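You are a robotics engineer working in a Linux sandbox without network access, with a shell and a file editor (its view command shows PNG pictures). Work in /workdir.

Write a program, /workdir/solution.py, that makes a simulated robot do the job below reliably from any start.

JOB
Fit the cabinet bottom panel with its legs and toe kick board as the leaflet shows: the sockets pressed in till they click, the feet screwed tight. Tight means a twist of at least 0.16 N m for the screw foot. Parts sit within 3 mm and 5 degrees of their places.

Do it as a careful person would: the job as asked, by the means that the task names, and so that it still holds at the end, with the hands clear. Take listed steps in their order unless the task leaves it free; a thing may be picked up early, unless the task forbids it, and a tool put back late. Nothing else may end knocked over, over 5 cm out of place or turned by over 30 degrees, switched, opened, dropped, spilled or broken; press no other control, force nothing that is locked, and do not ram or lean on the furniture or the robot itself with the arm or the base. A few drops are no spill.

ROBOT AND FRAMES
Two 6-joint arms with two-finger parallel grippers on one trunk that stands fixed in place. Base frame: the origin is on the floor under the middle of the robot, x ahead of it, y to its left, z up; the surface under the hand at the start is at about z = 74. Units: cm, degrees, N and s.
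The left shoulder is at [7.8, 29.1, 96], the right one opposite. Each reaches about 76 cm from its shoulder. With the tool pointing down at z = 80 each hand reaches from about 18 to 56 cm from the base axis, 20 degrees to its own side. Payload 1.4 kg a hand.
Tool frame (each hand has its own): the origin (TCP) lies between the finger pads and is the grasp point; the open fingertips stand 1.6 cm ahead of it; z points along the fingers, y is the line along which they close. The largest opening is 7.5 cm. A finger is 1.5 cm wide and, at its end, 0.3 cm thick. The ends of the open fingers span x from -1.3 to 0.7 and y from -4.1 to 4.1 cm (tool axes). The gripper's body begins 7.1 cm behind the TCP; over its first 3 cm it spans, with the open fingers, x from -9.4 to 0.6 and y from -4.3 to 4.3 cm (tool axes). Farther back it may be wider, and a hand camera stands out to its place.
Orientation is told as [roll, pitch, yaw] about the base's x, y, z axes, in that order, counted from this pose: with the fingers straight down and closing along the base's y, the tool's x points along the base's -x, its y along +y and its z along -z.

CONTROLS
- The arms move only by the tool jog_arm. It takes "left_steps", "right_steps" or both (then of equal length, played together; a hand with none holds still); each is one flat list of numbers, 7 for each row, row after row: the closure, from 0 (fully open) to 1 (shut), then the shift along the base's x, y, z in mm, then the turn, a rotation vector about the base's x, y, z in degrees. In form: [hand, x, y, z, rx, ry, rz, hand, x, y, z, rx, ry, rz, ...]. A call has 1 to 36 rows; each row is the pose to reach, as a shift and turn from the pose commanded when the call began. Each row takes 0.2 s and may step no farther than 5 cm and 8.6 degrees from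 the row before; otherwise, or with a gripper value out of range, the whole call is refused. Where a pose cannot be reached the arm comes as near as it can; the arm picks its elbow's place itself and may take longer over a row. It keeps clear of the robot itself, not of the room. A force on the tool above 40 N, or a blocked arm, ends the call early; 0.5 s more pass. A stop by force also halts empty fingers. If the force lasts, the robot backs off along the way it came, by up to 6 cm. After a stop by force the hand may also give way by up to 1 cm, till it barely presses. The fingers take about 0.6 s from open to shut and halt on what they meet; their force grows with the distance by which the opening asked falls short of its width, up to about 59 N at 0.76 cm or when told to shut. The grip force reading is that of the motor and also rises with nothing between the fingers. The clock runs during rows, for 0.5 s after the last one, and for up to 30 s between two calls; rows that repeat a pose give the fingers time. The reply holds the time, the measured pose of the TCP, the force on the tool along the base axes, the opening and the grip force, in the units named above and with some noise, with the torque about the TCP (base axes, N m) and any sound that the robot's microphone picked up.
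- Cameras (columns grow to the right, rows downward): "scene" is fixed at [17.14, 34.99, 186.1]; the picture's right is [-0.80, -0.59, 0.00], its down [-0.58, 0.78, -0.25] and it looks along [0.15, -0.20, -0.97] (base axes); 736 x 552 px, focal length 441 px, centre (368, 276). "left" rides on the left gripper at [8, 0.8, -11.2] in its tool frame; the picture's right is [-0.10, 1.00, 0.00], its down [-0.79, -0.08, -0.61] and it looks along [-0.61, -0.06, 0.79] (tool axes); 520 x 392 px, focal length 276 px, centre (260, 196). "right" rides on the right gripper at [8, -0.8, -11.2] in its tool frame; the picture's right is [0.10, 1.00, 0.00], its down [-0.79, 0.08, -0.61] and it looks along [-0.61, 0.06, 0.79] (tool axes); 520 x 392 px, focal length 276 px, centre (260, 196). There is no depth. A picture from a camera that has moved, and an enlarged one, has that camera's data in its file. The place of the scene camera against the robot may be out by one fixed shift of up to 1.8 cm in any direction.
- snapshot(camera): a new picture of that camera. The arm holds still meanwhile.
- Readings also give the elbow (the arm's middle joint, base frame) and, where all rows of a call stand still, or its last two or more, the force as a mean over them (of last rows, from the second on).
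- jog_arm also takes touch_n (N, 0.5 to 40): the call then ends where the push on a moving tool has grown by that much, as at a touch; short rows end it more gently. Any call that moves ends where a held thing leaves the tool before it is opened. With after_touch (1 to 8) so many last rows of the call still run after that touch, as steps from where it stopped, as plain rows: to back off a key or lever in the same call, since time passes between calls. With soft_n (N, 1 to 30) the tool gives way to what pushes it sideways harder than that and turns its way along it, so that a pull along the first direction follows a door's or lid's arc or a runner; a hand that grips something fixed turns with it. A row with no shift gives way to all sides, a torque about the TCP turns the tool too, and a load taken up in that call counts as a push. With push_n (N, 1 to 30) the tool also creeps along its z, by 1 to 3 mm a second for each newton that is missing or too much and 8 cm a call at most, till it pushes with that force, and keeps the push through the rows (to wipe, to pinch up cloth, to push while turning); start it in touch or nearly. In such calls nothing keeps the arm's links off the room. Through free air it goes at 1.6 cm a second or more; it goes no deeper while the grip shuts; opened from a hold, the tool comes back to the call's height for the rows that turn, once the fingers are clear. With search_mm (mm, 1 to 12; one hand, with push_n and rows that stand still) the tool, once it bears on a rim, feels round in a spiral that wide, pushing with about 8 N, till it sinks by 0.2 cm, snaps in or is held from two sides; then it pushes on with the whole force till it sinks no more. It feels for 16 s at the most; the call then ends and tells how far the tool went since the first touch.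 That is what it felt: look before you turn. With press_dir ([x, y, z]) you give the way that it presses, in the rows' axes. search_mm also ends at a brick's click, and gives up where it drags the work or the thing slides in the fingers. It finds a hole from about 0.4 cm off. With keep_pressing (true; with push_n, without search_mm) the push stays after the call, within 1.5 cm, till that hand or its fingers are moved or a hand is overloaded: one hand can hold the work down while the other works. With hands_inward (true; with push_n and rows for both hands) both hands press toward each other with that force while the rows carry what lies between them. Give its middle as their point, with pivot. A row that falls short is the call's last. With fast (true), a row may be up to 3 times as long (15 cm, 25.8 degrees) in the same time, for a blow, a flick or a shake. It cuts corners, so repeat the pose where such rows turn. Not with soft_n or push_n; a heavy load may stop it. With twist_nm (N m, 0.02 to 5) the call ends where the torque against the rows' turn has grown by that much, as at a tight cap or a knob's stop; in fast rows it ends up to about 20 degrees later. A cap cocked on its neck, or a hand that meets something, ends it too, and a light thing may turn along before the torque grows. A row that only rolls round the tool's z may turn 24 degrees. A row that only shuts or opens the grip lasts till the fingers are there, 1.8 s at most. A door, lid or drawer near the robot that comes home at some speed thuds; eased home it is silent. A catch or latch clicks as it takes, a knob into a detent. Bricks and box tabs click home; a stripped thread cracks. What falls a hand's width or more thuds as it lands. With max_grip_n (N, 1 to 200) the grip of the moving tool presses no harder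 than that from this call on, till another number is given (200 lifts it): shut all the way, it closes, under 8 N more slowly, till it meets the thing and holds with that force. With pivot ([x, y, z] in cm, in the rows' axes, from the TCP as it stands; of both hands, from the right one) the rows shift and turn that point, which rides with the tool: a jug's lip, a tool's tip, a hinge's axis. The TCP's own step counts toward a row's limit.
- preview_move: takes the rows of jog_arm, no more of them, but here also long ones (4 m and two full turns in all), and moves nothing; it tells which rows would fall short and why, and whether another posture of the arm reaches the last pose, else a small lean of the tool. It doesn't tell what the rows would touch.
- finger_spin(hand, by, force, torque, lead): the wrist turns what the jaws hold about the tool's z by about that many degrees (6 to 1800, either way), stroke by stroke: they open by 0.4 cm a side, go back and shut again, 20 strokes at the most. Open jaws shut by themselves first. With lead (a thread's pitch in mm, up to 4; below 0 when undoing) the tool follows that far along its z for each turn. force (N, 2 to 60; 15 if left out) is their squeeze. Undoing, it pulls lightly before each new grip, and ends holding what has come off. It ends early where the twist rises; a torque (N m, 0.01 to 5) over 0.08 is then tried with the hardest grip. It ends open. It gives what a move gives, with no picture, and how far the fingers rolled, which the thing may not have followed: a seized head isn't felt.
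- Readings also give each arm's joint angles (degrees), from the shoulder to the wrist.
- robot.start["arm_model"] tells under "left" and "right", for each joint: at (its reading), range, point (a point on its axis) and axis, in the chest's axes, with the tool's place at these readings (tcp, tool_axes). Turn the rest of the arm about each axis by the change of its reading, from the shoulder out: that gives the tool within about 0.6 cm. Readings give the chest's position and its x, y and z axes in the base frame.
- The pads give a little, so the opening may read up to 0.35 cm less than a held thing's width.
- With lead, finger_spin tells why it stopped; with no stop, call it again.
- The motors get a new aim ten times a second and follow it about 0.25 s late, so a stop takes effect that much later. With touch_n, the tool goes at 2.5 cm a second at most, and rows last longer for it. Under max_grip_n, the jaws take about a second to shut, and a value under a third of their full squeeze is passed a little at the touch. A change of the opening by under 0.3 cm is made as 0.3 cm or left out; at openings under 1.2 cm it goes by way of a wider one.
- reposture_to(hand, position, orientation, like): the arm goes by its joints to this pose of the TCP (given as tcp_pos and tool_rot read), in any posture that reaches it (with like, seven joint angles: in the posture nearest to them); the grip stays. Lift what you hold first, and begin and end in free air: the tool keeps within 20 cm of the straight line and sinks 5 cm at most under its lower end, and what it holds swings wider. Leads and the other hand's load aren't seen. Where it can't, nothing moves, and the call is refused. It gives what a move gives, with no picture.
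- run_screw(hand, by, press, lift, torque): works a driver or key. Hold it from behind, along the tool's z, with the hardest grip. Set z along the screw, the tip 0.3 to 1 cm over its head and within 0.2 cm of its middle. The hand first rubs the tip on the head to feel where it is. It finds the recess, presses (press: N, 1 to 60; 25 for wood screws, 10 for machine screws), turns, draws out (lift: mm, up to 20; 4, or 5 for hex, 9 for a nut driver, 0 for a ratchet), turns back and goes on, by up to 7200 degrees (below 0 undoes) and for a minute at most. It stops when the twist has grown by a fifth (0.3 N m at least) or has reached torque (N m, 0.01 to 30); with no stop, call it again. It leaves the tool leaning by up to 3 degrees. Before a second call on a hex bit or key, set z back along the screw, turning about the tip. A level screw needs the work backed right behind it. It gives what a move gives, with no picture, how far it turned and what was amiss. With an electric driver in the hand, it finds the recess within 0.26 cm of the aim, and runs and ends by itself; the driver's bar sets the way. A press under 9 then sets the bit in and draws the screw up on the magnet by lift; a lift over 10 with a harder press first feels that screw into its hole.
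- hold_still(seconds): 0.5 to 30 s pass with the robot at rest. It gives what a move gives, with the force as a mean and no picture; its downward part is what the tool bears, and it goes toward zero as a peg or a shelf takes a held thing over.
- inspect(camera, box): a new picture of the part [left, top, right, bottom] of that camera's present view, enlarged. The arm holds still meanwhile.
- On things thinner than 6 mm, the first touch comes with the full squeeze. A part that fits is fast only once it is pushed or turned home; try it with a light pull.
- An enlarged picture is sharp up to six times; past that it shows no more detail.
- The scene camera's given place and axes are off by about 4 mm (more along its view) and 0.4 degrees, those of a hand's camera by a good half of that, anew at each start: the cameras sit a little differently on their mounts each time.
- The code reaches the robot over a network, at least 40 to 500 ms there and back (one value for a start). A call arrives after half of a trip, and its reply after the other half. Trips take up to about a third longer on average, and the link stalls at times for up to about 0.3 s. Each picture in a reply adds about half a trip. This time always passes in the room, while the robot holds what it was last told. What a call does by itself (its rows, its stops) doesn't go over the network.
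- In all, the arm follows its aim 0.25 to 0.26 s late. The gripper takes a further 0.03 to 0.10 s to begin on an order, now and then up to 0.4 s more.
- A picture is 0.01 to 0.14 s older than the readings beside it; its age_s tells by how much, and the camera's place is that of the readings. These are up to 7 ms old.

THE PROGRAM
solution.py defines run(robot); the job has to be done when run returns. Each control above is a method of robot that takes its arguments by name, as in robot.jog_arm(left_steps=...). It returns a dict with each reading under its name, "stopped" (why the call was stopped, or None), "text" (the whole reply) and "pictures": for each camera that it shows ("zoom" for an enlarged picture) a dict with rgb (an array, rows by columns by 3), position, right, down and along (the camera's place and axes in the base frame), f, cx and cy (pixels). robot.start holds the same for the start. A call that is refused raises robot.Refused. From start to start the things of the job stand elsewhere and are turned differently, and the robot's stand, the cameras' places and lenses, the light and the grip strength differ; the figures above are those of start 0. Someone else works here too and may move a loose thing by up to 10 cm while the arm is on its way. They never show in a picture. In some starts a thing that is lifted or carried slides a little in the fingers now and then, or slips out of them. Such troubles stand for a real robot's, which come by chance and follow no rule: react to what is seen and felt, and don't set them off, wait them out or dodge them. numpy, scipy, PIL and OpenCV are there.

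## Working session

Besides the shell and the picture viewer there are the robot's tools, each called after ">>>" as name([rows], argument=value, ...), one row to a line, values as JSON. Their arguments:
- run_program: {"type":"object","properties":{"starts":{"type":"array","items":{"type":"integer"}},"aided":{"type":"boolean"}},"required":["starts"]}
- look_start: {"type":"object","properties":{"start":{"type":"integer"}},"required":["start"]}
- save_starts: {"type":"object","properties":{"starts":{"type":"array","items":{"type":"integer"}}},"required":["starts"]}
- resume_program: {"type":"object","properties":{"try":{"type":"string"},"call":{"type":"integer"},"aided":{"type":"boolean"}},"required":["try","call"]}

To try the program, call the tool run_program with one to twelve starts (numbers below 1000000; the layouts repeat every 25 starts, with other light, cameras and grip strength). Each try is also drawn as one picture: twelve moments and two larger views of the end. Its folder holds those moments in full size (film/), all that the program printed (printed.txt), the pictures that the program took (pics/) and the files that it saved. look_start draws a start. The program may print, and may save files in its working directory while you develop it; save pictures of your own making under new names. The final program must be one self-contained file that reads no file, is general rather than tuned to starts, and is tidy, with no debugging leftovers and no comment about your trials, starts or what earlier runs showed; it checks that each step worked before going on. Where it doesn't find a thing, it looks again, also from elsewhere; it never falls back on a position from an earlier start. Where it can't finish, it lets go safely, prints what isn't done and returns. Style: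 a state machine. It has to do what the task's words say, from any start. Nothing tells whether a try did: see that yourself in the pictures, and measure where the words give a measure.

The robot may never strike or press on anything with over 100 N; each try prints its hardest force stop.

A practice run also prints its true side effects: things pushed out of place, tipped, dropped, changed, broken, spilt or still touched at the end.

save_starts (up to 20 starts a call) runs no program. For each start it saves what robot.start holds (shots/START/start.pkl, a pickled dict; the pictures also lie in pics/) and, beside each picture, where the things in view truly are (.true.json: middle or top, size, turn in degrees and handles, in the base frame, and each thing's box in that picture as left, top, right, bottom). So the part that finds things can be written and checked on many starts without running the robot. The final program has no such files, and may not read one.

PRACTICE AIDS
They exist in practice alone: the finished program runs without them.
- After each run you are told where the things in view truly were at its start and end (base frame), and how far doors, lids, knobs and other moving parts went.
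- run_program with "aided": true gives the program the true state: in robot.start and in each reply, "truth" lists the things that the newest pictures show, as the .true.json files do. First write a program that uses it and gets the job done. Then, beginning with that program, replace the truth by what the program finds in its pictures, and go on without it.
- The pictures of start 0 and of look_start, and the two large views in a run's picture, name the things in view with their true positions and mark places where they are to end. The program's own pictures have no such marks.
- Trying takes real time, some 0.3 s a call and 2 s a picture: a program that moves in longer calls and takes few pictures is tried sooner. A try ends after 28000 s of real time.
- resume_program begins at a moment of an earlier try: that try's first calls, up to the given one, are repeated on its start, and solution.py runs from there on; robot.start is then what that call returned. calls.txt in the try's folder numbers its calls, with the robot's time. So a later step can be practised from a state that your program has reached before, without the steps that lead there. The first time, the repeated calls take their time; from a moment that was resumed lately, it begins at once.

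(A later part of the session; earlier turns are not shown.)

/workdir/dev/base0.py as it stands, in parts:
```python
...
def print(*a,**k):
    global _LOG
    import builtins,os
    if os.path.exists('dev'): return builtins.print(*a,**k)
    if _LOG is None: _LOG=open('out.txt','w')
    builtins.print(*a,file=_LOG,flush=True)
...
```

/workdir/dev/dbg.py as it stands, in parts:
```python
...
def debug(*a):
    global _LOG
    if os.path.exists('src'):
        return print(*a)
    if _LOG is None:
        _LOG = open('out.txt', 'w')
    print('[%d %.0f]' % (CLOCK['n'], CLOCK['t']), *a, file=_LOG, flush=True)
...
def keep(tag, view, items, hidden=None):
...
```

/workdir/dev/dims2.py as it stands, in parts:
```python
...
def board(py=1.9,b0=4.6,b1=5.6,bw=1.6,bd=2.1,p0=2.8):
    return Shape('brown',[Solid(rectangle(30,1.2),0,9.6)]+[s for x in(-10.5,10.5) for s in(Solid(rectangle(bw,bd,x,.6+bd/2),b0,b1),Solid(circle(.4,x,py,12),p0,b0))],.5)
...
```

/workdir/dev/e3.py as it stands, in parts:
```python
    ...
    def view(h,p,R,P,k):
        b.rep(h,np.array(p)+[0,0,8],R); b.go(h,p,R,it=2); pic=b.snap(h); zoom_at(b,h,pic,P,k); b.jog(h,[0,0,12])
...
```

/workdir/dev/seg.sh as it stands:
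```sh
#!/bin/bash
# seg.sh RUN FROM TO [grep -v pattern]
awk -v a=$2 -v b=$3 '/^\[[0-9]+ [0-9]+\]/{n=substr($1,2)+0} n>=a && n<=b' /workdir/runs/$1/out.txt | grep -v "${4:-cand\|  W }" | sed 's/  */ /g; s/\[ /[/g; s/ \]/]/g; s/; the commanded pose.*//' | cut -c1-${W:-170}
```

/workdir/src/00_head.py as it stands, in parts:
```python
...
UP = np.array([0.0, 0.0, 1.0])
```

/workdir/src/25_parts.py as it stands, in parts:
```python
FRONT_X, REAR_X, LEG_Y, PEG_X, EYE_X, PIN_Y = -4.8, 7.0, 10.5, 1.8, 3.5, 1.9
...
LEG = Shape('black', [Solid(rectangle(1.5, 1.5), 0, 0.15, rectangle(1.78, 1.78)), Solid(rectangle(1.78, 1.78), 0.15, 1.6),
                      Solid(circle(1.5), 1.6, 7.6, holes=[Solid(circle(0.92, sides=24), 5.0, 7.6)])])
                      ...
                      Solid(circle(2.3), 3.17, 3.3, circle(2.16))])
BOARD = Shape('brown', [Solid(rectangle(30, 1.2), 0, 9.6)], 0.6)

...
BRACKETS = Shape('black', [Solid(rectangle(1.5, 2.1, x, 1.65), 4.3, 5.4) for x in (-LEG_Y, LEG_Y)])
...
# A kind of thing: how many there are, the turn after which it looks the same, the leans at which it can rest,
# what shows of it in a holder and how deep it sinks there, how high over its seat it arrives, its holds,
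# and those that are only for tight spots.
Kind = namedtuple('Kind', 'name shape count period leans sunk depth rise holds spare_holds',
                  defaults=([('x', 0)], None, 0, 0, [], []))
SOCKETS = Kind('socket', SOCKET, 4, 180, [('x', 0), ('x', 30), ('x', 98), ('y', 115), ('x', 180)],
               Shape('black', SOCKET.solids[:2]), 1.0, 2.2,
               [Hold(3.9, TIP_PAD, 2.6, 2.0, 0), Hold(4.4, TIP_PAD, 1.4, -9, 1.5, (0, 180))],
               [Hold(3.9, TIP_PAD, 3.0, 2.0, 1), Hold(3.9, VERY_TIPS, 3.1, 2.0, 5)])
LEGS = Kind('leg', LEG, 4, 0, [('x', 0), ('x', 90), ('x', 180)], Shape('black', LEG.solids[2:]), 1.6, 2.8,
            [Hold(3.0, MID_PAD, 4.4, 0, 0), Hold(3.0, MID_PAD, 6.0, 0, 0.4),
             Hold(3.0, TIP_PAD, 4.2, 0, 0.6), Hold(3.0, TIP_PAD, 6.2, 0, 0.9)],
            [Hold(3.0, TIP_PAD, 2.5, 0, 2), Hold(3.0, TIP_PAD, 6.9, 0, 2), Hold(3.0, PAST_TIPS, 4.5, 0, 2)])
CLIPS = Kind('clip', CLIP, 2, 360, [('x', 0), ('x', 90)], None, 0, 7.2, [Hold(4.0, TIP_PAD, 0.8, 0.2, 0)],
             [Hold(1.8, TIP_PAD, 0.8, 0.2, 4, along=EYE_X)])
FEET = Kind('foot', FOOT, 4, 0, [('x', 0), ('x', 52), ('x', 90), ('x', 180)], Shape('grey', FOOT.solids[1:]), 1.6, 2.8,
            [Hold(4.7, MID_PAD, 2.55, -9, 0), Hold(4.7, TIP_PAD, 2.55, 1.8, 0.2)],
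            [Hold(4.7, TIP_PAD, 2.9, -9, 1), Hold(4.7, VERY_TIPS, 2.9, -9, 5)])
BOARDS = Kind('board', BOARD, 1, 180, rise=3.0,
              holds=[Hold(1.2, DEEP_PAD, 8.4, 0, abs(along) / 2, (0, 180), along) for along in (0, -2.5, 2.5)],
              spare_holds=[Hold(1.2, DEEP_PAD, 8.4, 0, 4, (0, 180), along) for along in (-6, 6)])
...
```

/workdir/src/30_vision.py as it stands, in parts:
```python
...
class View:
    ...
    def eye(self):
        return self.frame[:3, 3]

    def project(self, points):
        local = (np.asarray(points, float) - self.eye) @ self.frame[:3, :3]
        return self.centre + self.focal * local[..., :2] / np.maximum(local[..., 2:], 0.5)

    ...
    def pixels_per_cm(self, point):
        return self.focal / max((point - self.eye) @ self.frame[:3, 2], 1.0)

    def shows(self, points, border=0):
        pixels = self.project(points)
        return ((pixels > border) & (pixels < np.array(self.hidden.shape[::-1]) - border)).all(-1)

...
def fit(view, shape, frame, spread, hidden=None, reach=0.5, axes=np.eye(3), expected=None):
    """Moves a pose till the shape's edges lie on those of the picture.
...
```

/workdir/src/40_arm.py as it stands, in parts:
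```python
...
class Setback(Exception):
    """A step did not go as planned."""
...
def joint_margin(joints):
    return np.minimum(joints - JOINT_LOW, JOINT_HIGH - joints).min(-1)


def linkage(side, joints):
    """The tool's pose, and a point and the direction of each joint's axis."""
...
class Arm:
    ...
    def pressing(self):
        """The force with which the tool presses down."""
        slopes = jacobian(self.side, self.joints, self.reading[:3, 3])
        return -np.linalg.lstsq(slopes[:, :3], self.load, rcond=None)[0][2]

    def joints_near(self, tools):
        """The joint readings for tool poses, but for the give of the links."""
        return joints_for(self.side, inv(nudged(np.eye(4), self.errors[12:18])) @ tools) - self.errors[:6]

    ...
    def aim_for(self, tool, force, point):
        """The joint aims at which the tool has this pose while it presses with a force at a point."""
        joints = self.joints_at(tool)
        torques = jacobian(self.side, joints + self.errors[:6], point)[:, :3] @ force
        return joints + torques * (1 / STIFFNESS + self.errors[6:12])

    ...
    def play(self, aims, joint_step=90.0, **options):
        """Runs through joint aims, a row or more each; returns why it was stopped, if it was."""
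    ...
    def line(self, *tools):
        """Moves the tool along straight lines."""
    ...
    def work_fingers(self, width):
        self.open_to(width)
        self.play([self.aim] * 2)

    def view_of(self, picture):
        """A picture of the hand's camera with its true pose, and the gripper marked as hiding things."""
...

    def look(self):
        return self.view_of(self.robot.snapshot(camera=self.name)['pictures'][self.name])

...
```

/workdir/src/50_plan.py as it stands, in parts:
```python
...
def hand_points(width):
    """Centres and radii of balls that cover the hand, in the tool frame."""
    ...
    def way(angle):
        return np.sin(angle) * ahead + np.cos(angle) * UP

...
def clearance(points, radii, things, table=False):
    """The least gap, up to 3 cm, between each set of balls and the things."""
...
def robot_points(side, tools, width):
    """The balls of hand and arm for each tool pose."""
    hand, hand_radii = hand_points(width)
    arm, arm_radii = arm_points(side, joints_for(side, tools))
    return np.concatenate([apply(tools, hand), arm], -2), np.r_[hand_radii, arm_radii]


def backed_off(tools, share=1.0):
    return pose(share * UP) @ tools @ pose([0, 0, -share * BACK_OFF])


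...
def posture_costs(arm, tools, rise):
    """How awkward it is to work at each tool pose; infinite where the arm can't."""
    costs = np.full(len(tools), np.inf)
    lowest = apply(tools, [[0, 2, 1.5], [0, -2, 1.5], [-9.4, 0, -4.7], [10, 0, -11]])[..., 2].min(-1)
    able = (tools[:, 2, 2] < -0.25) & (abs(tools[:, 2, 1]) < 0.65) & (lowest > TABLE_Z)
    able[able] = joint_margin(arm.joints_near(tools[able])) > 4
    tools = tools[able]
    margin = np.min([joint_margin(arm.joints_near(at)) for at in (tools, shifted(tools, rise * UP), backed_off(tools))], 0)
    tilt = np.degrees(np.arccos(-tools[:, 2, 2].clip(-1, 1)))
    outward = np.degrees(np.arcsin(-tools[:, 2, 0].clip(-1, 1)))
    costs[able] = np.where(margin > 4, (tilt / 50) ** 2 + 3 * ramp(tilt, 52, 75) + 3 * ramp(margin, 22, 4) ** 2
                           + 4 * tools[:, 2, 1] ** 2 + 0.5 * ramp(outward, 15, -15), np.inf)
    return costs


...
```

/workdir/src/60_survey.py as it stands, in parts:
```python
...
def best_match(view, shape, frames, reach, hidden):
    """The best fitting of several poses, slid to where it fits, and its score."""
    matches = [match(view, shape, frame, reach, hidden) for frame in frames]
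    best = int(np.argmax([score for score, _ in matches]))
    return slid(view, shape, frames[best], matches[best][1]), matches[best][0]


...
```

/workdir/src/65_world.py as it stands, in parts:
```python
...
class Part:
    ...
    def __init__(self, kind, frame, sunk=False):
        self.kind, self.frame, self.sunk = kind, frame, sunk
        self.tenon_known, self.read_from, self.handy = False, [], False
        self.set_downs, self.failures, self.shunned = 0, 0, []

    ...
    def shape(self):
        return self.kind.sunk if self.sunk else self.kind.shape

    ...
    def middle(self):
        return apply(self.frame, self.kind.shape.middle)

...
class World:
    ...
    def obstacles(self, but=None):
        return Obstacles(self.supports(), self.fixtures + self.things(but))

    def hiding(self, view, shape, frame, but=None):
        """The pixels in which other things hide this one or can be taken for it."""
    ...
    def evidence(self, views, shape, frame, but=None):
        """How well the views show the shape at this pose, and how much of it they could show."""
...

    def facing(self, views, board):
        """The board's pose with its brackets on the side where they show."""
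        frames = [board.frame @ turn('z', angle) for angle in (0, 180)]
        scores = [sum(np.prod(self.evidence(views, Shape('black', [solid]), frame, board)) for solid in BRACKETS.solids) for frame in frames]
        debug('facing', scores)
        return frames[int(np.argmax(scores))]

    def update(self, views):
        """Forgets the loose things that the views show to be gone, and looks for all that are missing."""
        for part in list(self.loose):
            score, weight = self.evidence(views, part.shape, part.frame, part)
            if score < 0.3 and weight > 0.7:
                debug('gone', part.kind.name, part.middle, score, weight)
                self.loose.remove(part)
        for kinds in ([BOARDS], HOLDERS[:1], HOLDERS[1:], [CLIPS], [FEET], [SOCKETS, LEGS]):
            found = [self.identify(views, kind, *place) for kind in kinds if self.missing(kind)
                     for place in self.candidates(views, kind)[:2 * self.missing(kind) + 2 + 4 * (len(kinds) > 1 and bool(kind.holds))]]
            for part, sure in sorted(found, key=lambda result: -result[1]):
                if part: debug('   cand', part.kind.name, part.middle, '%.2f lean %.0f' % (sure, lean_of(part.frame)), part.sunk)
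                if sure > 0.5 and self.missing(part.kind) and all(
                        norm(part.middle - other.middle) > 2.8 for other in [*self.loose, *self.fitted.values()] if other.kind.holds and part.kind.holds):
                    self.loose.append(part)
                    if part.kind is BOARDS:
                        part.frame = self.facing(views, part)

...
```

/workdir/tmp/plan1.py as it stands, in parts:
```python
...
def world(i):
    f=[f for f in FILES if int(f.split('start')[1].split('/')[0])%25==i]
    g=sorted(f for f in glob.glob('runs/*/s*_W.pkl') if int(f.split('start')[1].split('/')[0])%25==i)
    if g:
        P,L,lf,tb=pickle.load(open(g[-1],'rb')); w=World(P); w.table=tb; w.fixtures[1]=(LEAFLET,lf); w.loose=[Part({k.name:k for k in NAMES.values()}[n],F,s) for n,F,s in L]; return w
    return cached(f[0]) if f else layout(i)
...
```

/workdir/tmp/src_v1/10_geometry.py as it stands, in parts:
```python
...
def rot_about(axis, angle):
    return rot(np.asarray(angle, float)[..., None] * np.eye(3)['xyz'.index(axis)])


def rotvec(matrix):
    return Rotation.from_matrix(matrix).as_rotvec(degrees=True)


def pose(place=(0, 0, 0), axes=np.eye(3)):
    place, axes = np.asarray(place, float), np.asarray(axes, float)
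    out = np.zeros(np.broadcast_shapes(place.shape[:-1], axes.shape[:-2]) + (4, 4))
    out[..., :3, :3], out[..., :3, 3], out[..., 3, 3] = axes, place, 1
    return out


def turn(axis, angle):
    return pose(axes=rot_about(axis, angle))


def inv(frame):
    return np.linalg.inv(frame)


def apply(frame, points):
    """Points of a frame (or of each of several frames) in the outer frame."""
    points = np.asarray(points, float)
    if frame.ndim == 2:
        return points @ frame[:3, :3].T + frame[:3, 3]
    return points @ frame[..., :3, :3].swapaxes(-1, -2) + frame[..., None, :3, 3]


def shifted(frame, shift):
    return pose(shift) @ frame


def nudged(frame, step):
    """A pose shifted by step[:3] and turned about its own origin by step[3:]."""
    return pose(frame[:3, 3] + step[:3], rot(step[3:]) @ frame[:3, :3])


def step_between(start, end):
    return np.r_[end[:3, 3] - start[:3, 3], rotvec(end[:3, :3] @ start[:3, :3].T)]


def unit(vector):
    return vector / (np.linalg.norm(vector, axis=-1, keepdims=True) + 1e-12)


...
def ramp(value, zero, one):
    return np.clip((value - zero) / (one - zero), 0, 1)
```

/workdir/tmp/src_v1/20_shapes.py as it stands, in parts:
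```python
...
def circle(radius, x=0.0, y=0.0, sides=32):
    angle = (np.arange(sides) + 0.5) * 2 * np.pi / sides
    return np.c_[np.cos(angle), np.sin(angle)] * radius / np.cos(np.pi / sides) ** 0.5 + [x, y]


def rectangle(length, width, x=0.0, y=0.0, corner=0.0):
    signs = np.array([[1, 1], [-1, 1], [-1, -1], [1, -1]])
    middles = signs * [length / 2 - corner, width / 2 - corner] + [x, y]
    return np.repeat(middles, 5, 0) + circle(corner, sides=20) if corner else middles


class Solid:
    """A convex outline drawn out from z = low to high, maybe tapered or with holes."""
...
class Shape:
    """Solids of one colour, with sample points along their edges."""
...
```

```bash
cd /workdir && cat > dev/ed.py <<'E'
def sub(f,a,b,n=1):
    f='/workdir/src/'+f if not f.startswith(('dev','/')) else f
    s=open(f).read(); assert s.count(a)>=1,(f,a); assert n==0 or s.count(a)==n,(f,a,s.count(a)); open(f,'w').write(s.replace(a,b))
def cut(f,a,b,new):
    "replaces from a up to (not including) b"
    f='/workdir/src/'+f if not f.startswith(('dev','/')) else f
    s=open(f).read(); assert s.count(a)==1,(f,a,s.count(a)); i=s.index(a); j=s.index(b,i+len(a)) if b else len(s); open(f,'w').write(s[:i]+new+s[j:])
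E
python - <<'E'
exec(open('dev/ed.py').read())
f='25_parts.py'
sub(f,"BOARD = Shape('brown', [Solid(rectangle(30, 1.2), 0, 9.6)], 0.6)","BOARD = Shape('brown', [Solid(rectangle(30, 1.2), 0, 9.6)], 0.35)")
sub(f,"""# what shows of it in a holder and how deep it sinks there, how high over its seat it arrives, its holds,
# and those that are only for tight spots.
Kind = namedtuple('Kind', 'name shape count period leans sunk depth rise holds spare_holds',
                  defaults=([('x', 0)], None, 0, 0, [], []))""","""# what shows of it in a holder and how deep it sinks there, how high over its seat it arrives, its weight,
# its holds, and those that are only for tight spots.
Kind = namedtuple('Kind', 'name shape count period leans sunk depth rise weight holds spare_holds',
                  defaults=([('x', 0)], None, 0, 0, 0, [], []))""")
sub(f,"1.0, 2.2,\n","1.0, 2.2, 0.35,\n")
sub(f,"LEG.solids[2:]), 1.6, 2.8,\n","LEG.solids[2:]), 1.6, 2.8, 0.45,\n")
sub(f,"None, 0, 7.2, [","None, 0, 7.2, 0.1, [")
sub(f,"FOOT.solids[1:]), 1.6, 2.8,\n","FOOT.solids[1:]), 1.6, 2.8, 0.3,\n")
sub(f,"rise=3.0,\n","rise=3.0, weight=2.6,\n")
f='40_arm.py'
sub(f,'''    def look(self):
        return self.view_of(''','''    def mark_in(self, view):
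        """Marks what this arm hides in the view of another camera."""
        joints = apply(nudged(np.eye(4), self.errors[12:18]), linkage(self.side, self.joints + self.errors[:6])[1])
        links = np.linspace(joints[1:4], joints[2:5], 10).reshape(-1, 3)
        hand, radii = hand_points(self.width)
        for point, radius in zip(np.r_[links, apply(self.tool, hand)], np.r_[np.full(len(links), 6.5), radii + 1.2]):
            cv2.circle(view.hidden, view.project(point).astype(int).tolist(), int(radius * view.pixels_per_cm(point)), 1, -1)

    def look(self):
        return self.view_of(''')
f='50_plan.py'
sub(f,"""    margin = np.min([joint_margin(arm.joints_near(at)) for at in (tools, shifted(tools, rise * UP), backed_off(tools))], 0)
""","""    joints = np.array([arm.joints_near(at) for at in (tools, shifted(tools, rise * UP), backed_off(tools))])
    margin, stretch = joint_margin(joints).min(0), ramp(joints[..., 2].min(0), 65, 30)
""")
sub(f,"""                           + 4 * tools[:, 2, 1] ** 2""","""                           + stretch ** 2 + 4 * tools[:, 2, 1] ** 2""")
f='65_world.py'
sub(f,"self.tenon_known, self.read_from, self.handy = False, [], False","self.examined, self.read_from, self.handy, self.seated = False, [], False, False")
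cut(f,"    def facing(self","    def update(",'''    def facing(self, views, board):
        """The board's pose with its brackets on the side where they show, and how plain that is."""
        frames, scores = [board.frame @ turn('z', angle) for angle in (0, 180)], [0, 0]
        for side, solid in itertools.product((0, 1), BRACKETS.solids):
            score, weight = self.evidence(views, Shape('black', [solid]), frames[side], board)
            scores[side] += (score - 0.3) * weight
        debug('facing', np.array(scores))
        return frames[int(np.argmax(scores))], np.ptp(scores)

''')
sub(f,"part.frame = self.facing(views, part)","part.frame = self.facing(views, part)[0]")
E
cat > src/68_grip.py <<'E'


# ---------------------------------------------------------------- working with a held part

# How a part goes in: how high over its seat it meets the rim, below which height it is in, the force that takes it
# that far, the headings in which it can be dipped in, from where to where it is slid then, and its leading point.
Entry = namedtuple('Entry', 'touch inside force headings slide tip', defaults=(range(0, 360, 30), (-0.35, 0.9), (0, 0, 0)))
ENTRIES = {'socket': Entry(0.9, 0.72, 11), 'leg': Entry(1.6, 1.1, 5, range(45, 360, 90)),
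           'clip': Entry(6.0, 5.4, 3, slide=(0.35, -0.9)), 'foot': Entry(1.6, 1.43, 5, slide=(-0.5, 0.9)),
           'board': Entry(1.45, 0.9, 5, [-90], (-0.4, 0.8), (0, PIN_Y, 2.75))}
DIP = 9.0
FINE_LEG = Shape('black', LEG.solids, 0.1)


def grips_something(arm, hold):
    return -0.45 < arm.width - hold.width < 0.25


def without_spin(frame, former):
    """The pose with the turn about its own axis that it had before."""
    return frame @ turn('z', -rotvec(former[:3, :3].T @ frame[:3, :3])[2])


def read_tenon(view, frame, hidden):
    """A standing leg's pose, turned as its square tenon shows."""
    frame, _ = best_match(view, LEG, [frame], 1.5, hidden)
    frame = fit(view, LEG, frame, [1, 1, 0.2, 2, 2, 8], hidden).frame
    return max((fit(view, FINE_LEG, frame @ turn('z', angle), [0.2, 0.2, 0.2, 1, 1, 20], hidden, 0.25, frame[:3, :3])
                for angle in range(0, 90, 15)), key=lambda result: result.support)


class Grip:
    """A part in a hand, and the pose to which it is being worked."""

    def __init__(self, move, part):
        self.arm, self.hold, self.part, self.goal = move.arm, move.hold, part, move.target
        self.entry, self.arm.weight = ENTRIES[part.kind.name], part.kind.weight
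        planned, self.tip, self.phase = inv(move.grip), pose(self.entry.tip), 0
        self.held = shifted(planned, step_between(planned, inv(self.arm.tool) @ part.frame)[:3] * [1, 0, 1])

    @property
    def frame(self):
        return self.arm.tool @ self.held

    @property
    def offset(self):
        """Shift and turn from the goal to the part, at its leading point."""
        return step_between(self.goal @ self.tip, self.frame @ self.tip)

    @property
    def load(self):
        return apply(self.held, self.part.kind.shape.points[::8])

    def tool_at(self, offset):
        return nudged(self.goal @ self.tip, offset) @ inv(self.held @ self.tip)

    def tool_for(self, height=0.0):
        return self.tool_at(np.r_[height * UP, 0, 0, 0])

    def check(self):
        if not grips_something(self.arm, self.hold):
            raise Setback(f'the {self.part.kind.name} is not in the fingers')

    def refit(self, view, world):
        """Takes from the hand's picture how the part lies in the fingers."""
        tool, kind, guess = self.arm.tool, self.part.kind, self.frame
        hidden = world.hiding(view, kind.shape, guess, self.part)
        if kind is BOARDS:
            axes, spreads, lead = guess[:3, :3], ([0.01, 0.1, 0.01, 0.2, 0.05, 0.5], [0.01, 0.1, 1, 0.3, 8, 0.5]), 0.25
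        else:
            axes, spreads, lead = tool[:3, :3], ([0.4, 0.2, 0.4, 1.5, 4, 4], [1, 0.3, 1, 3, 15, 10]), 0.05
        tight, loose = (fit(view, kind.shape, guess, spread, hidden, reach, axes) for spread, reach in zip(spreads, (0.5, 1.3)))
        found = loose if loose.support > tight.support + lead else tight
        if found.support > 0.3:
            self.held = inv(tool) @ (found.frame if kind.period else without_spin(found.frame, guess))
        debug('  inhand', step_between(guess, self.frame), 'tight %.2f %.2f %.2f' % tight[2:], 'loose %.2f' % loose.support, step_between(guess, loose.frame) if kind is BOARDS else '')
        keep('hand', view, [(kind.shape, self.frame)], hidden)

    def aim(self, offset, force):
        tool = self.tool_at(np.asarray(offset, float))
        return self.arm.aim_for(tool, -force * UP, (tool @ self.held @ self.tip)[:3, 3])

    def work(self, offsets, forces):
        """Takes the part through these offsets from the goal while it is pressed down with these forces."""
        self.arm.play([self.aim(offset, force) for offset, force in zip(offsets, forces)], joint_step=3.5)
        debug('  work ->', self.offset, 'F %.1f' % self.arm.pressing(), self.arm.width)
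        self.check()

    def press(self, height, force, rows=4, place=None):
        """Brings the part upright to a height over the goal and presses it down there; returns the height reached."""
        offset = np.r_[self.offset[:2] if place is None else place, height, 0, 0, 0]
        self.arm.play(list(np.linspace(self.arm.aim, self.aim(offset, force), rows + 1)[1:]))
        debug('  press %.2f %.0f ->' % (height, force), self.offset, 'F %.1f' % self.arm.pressing(), self.arm.width)
        self.check()
        return self.offset[2]

    def feel_rim(self, way):
        """Rests the part on the rim beside the hole, and takes the goal's height from that; False if it sinks."""
        entry, place = self.entry, 0.6 * np.sign(self.entry.slide[0]) * way[:2]
        self.work([np.r_[place, entry.touch + up, 0, 0, 0] for up in (0.5, 0.5, 0.3, 0, 0, 0, 0)],
                  np.array([0, 0, 0, 0.1, 0.4, 0.7, 1]) * entry.force)
        error = self.offset - np.r_[place, entry.touch, 0, 0, 0]
        if error[2] < -0.7:
            return False
        self.goal = shifted(self.goal, error[2] * UP)
        if self.part.kind is BOARDS:
            self.goal = nudged(self.goal, np.r_[0, 0, 0, way * (way @ error[3:])])
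        return True

    def dips(self, obstacles):
        """The directions in which the arm has the reach and the room to dip the part, the best first."""
        arm, ways = self.arm, (self.goal[:3, :3] @ rot_about('z', list(self.entry.headings)))[:, :, 0]
        tools = np.array([self.tool_at(np.r_[self.entry.touch * UP, DIP * np.cross(UP, way)]) for way in ways])
        gaps = clearance(*robot_points(arm.side, tools, self.hold.width), obstacles.supports + obstacles.others)
        outward = ways @ unit(arm.tool[:3, 0] * [-1, -1, 0])
        costs = 4 * ramp(joint_margin(arm.joints_near(tools)), 28, 8) + 4 * ramp(gaps, 0.4, -0.4) - 0.6 * abs(outward) - 0.2 * outward
        debug('  dips', costs)
        return ways[np.argsort(costs)[:(costs < costs.min() + 1.5).sum()]]

    def spiral(self, radii, forces, yaw, count):
        """Rubs the part over the rim in a spiral, from the first radius and force to the second, and ends in the middle."""
        angle, height = np.radians(50) * np.arange(count) + self.phase, self.entry.touch - 0.05
        reach = np.linspace(*radii, count)
        rocking = 0.2 if self.part.kind is BOARDS else 1.0
        offsets = np.c_[reach * np.cos(angle), reach * np.sin(angle), np.full(count, height),
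                        rocking * np.cos(0.6 * angle), np.sin(0.6 * angle), yaw * np.sin(0.77 * angle)]
        self.phase += 2
        self.work([offsets[0], *offsets, *[[0, 0, height, 0, 0, 0]] * 2], [0, *np.linspace(*forces, count), *[forces[1]] * 2])

    def tilt_in(self, way, yaw):
        """Dips the part's low edge past the rim, slides it up against the far side and rights it there."""
        lean, (start, end) = DIP * np.cross(UP, way), self.entry.slide
        marks = [(start, 0.5, 0, 0, 0), (start, 0.5, 1, 0, 0), (start, 0, 1, 0, 1.5), (end / 3, -0.1, 1, yaw, 1.5),
                 (end, -0.1, 1, -yaw, 1.5), (0.8 * end, -0.1, 0.5, yaw, 2.5), (0.55 * end, -0.1, 0, -yaw, 3), (0.1 * end, -0.1, -0.15, 0, 3)]
        marks = np.array([np.r_[along * way + (self.entry.touch + up) * UP, tilt * lean + spin * UP, force]
                          for along, up, tilt, spin, force in marks])
        rows = np.concatenate([marks[:1]] + [np.linspace(a, b, 4)[1:] for a, b in zip(marks, marks[1:])])
        self.work(rows[:, :6], rows[:, 6])

    def let_go(self):
        self.arm.weight = 0.0
        self.press(self.offset[2], 0)
        self.part.frame = self.frame
        self.arm.work_fingers(self.hold.width + self.hold.play)
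        self.arm.line(backed_off(self.arm.tool))
E
```

```text
(no output)
```

```bash
cd /workdir && grep -n BOARD_HOLDER src/*.py | cut -c1-80; python - <<'E'
import glob,json,numpy as np
seen=set()
for f in sorted(glob.glob('shots/*/pics/*scene.true.json'),key=lambda f:int(f.split('/')[1])):
    n=int(f.split('/')[1])%25
    if n in seen: continue
    seen.add(n)
    T=json.load(open(f)); T=T if isinstance(T,list) else T.get('things',T)
    g=lambda nm:[t for t in T if t['name']==nm]
    b,h,p=g('toe kick board'),g('board holder'),g('cabinet bottom panel')
    print(n,b and (b[0]['centre'],b[0]['yaw']),h and (h[0]['centre'],h[0]['yaw']),p and p[0]['centre'][:2])
E
```

```text
src/25_parts.py:41:BOARD_HOLDER = Shape('wood', [Solid(rectangle(14, 6), 0, 0.6)
0 ([41.9, -31.5, 79.4], 2.0) [] [39.9, 10.0]
1 ([48.0, -37.5, 79.4], -15.0) [] []
2 ([55.5, -30.6, 79.4], 2.0) [] []
3 ([45.6, -47.2, 78.8], -14.0) [] []
4 ([38.7, -24.8, 79.4], 5.0) [] [39.9, 20.0]
5 ([58.0, -53.5, 79.4], 8.0) [] []
6 ([53.5, -39.7, 78.8], -169.0) [] []
7 ([38.9, -31.8, 79.4], 0.0) [] [39.9, 10.0]
8 ([42.7, -23.4, 79.4], -9.0) [] []
9 ([37.7, -31.4, 79.4], -6.0) [] []
10 ([51.7, -30.1, 79.4], 0.0) ([51.7, -31.1, 75.2], 180.0) []
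11 ([44.1, -20.9, 79.4], -2.0) [] []
12 ([45.0, -20.5, 79.4], 0.0) [] []
13 ([48.3, -16.6, 79.4], 17.0) [] []
14 ([48.9, -21.7, 79.4], 1.0) [] []
15 ([43.3, -25.0, 79.4], 1.0) [] []
16 ([43.7, -25.5, 79.4], 2.0) [] [44.9, 15.0]
17 ([42.6, -31.1, 79.4], -9.0) [] []
18 ([42.1, -35.1, 79.4], -10.0) [] []
19 ([38.0, -23.8, 78.8], -179.0) ([40.0, -11.5, 75.2], -180.0) []
```

```bash
cd /workdir && W=150 dev/seg.sh 022_start1 425 447 | grep "turned\|tighten\|panel"; W=150 dev/seg.sh 022_start1 520 542 | grep "turned\|tighten\|panel"; python - <<'E'
import cv2
im=cv2.imread('/workdir/runs/022_start2/film.png')[600:1000,53:586]
cv2.imwrite('/workdir/tmp/m.jpg',cv2.resize(im[80:280,100:400],None,fx=3.2,fy=3.2,interpolation=cv2.INTER_CUBIC))
E
```

```text
[428 867] turned 5.67 twist 0.09 [0.17 -0.04 0.08 0.26 0.12 -0.04] F 1.7 4.65 None
[432 879] turned 6.00 twist 0.02 [0.16 0.01 0.1 -0.46 0.15 -3.59] F -0.0 4.64 stopped in row 17 (right hand): the torque grew by the amoun
[433 880] tighten 1 0.14 F 3.9 [-0.05 0.15 0.1 0.04 -0.17 -0.57]
[434 881] tighten 2 0.22 F 7.3 [0.07 0.01 0.18 -0.1 0.02 -1.55]
[435 882] tighten 3 0.3 F 8.0 [0.03 0.14 0.21 -0.13 -0.2 -2.09]
[436 883] tighten 4 0.31 F 8.6 [0.06 0.08 0.23 0.05 -0.28 -3.09]
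[437 884] tighten 5 0.31 F 8.2 [0.09 0.07 0.22 0.04 -0.08 -3.94]
[438 885] tighten 6 0.31 F 7.5 [0.03 0.17 0.19 -0.24 -0.06 -5.02]
[439 886] tighten 7 0.31 F 8.3 [0.06 0.12 0.26 -0.2 -0.31 -6.03]
[440 887] tighten 8 0.32 F 8.2 [0.11 0.08 0.26 -0.13 -0.18 -6.93]
[441 888] tighten 9 0.31 F 9.4 [0.09 0.1 0.28 0.07 -0.32 -7.6]
[442 888] tighten 10 0.34 F 8.0 [0.06 0.13 0.22 -0.24 -0.23 -9.12]
[524 1077] turned 5.83 twist -0.01 [0.15 -0.12 -0.17 -0.07 -0.8 0.12] F 2.2 4.65 None
[529 1088] turned 6.04 twist 0.03 [0.06 -0.02 -0.05 0.17 -0.12 3.47] F -0.0 4.62 stopped in row 11 (left hand): the torque grew by the amount
[530 1089] tighten 1 0.14 F 3.4 [0.02 0.06 0.02 -0.18 -0.11 -0.82]
[531 1090] tighten 2 0.18 F 7.0 [0.04 -0.06 -0.01 -0.19 -0.27 -1.36]
[532 1091] tighten 3 0.29 F 7.1 [0.03 -0.05 -0.01 -0.31 -0.25 -1.94]
[533 1092] tighten 4 0.24 F 7.3 [0.03 -0.02 -0.01 -0.31 -0.32 -2.5]
[534 1093] tighten 5 0.27 F 6.7 [0.04 -0.06 -0.01 -0.13 -0.23 -3.54]
[535 1094] tighten 6 0.3 F 6.5 [0.04 -0.04 -0.03 -0.15 -0.17 -4.53]
[536 1095] tighten 7 0.3 F 6.6 [0.07 0.01 0.01 -0.06 -0.2 -5.51]
[537 1096] tighten 8 0.35 F 6.3 [0.07 -0.02 -0.02 -0.08 -0.14 -6.5]
```

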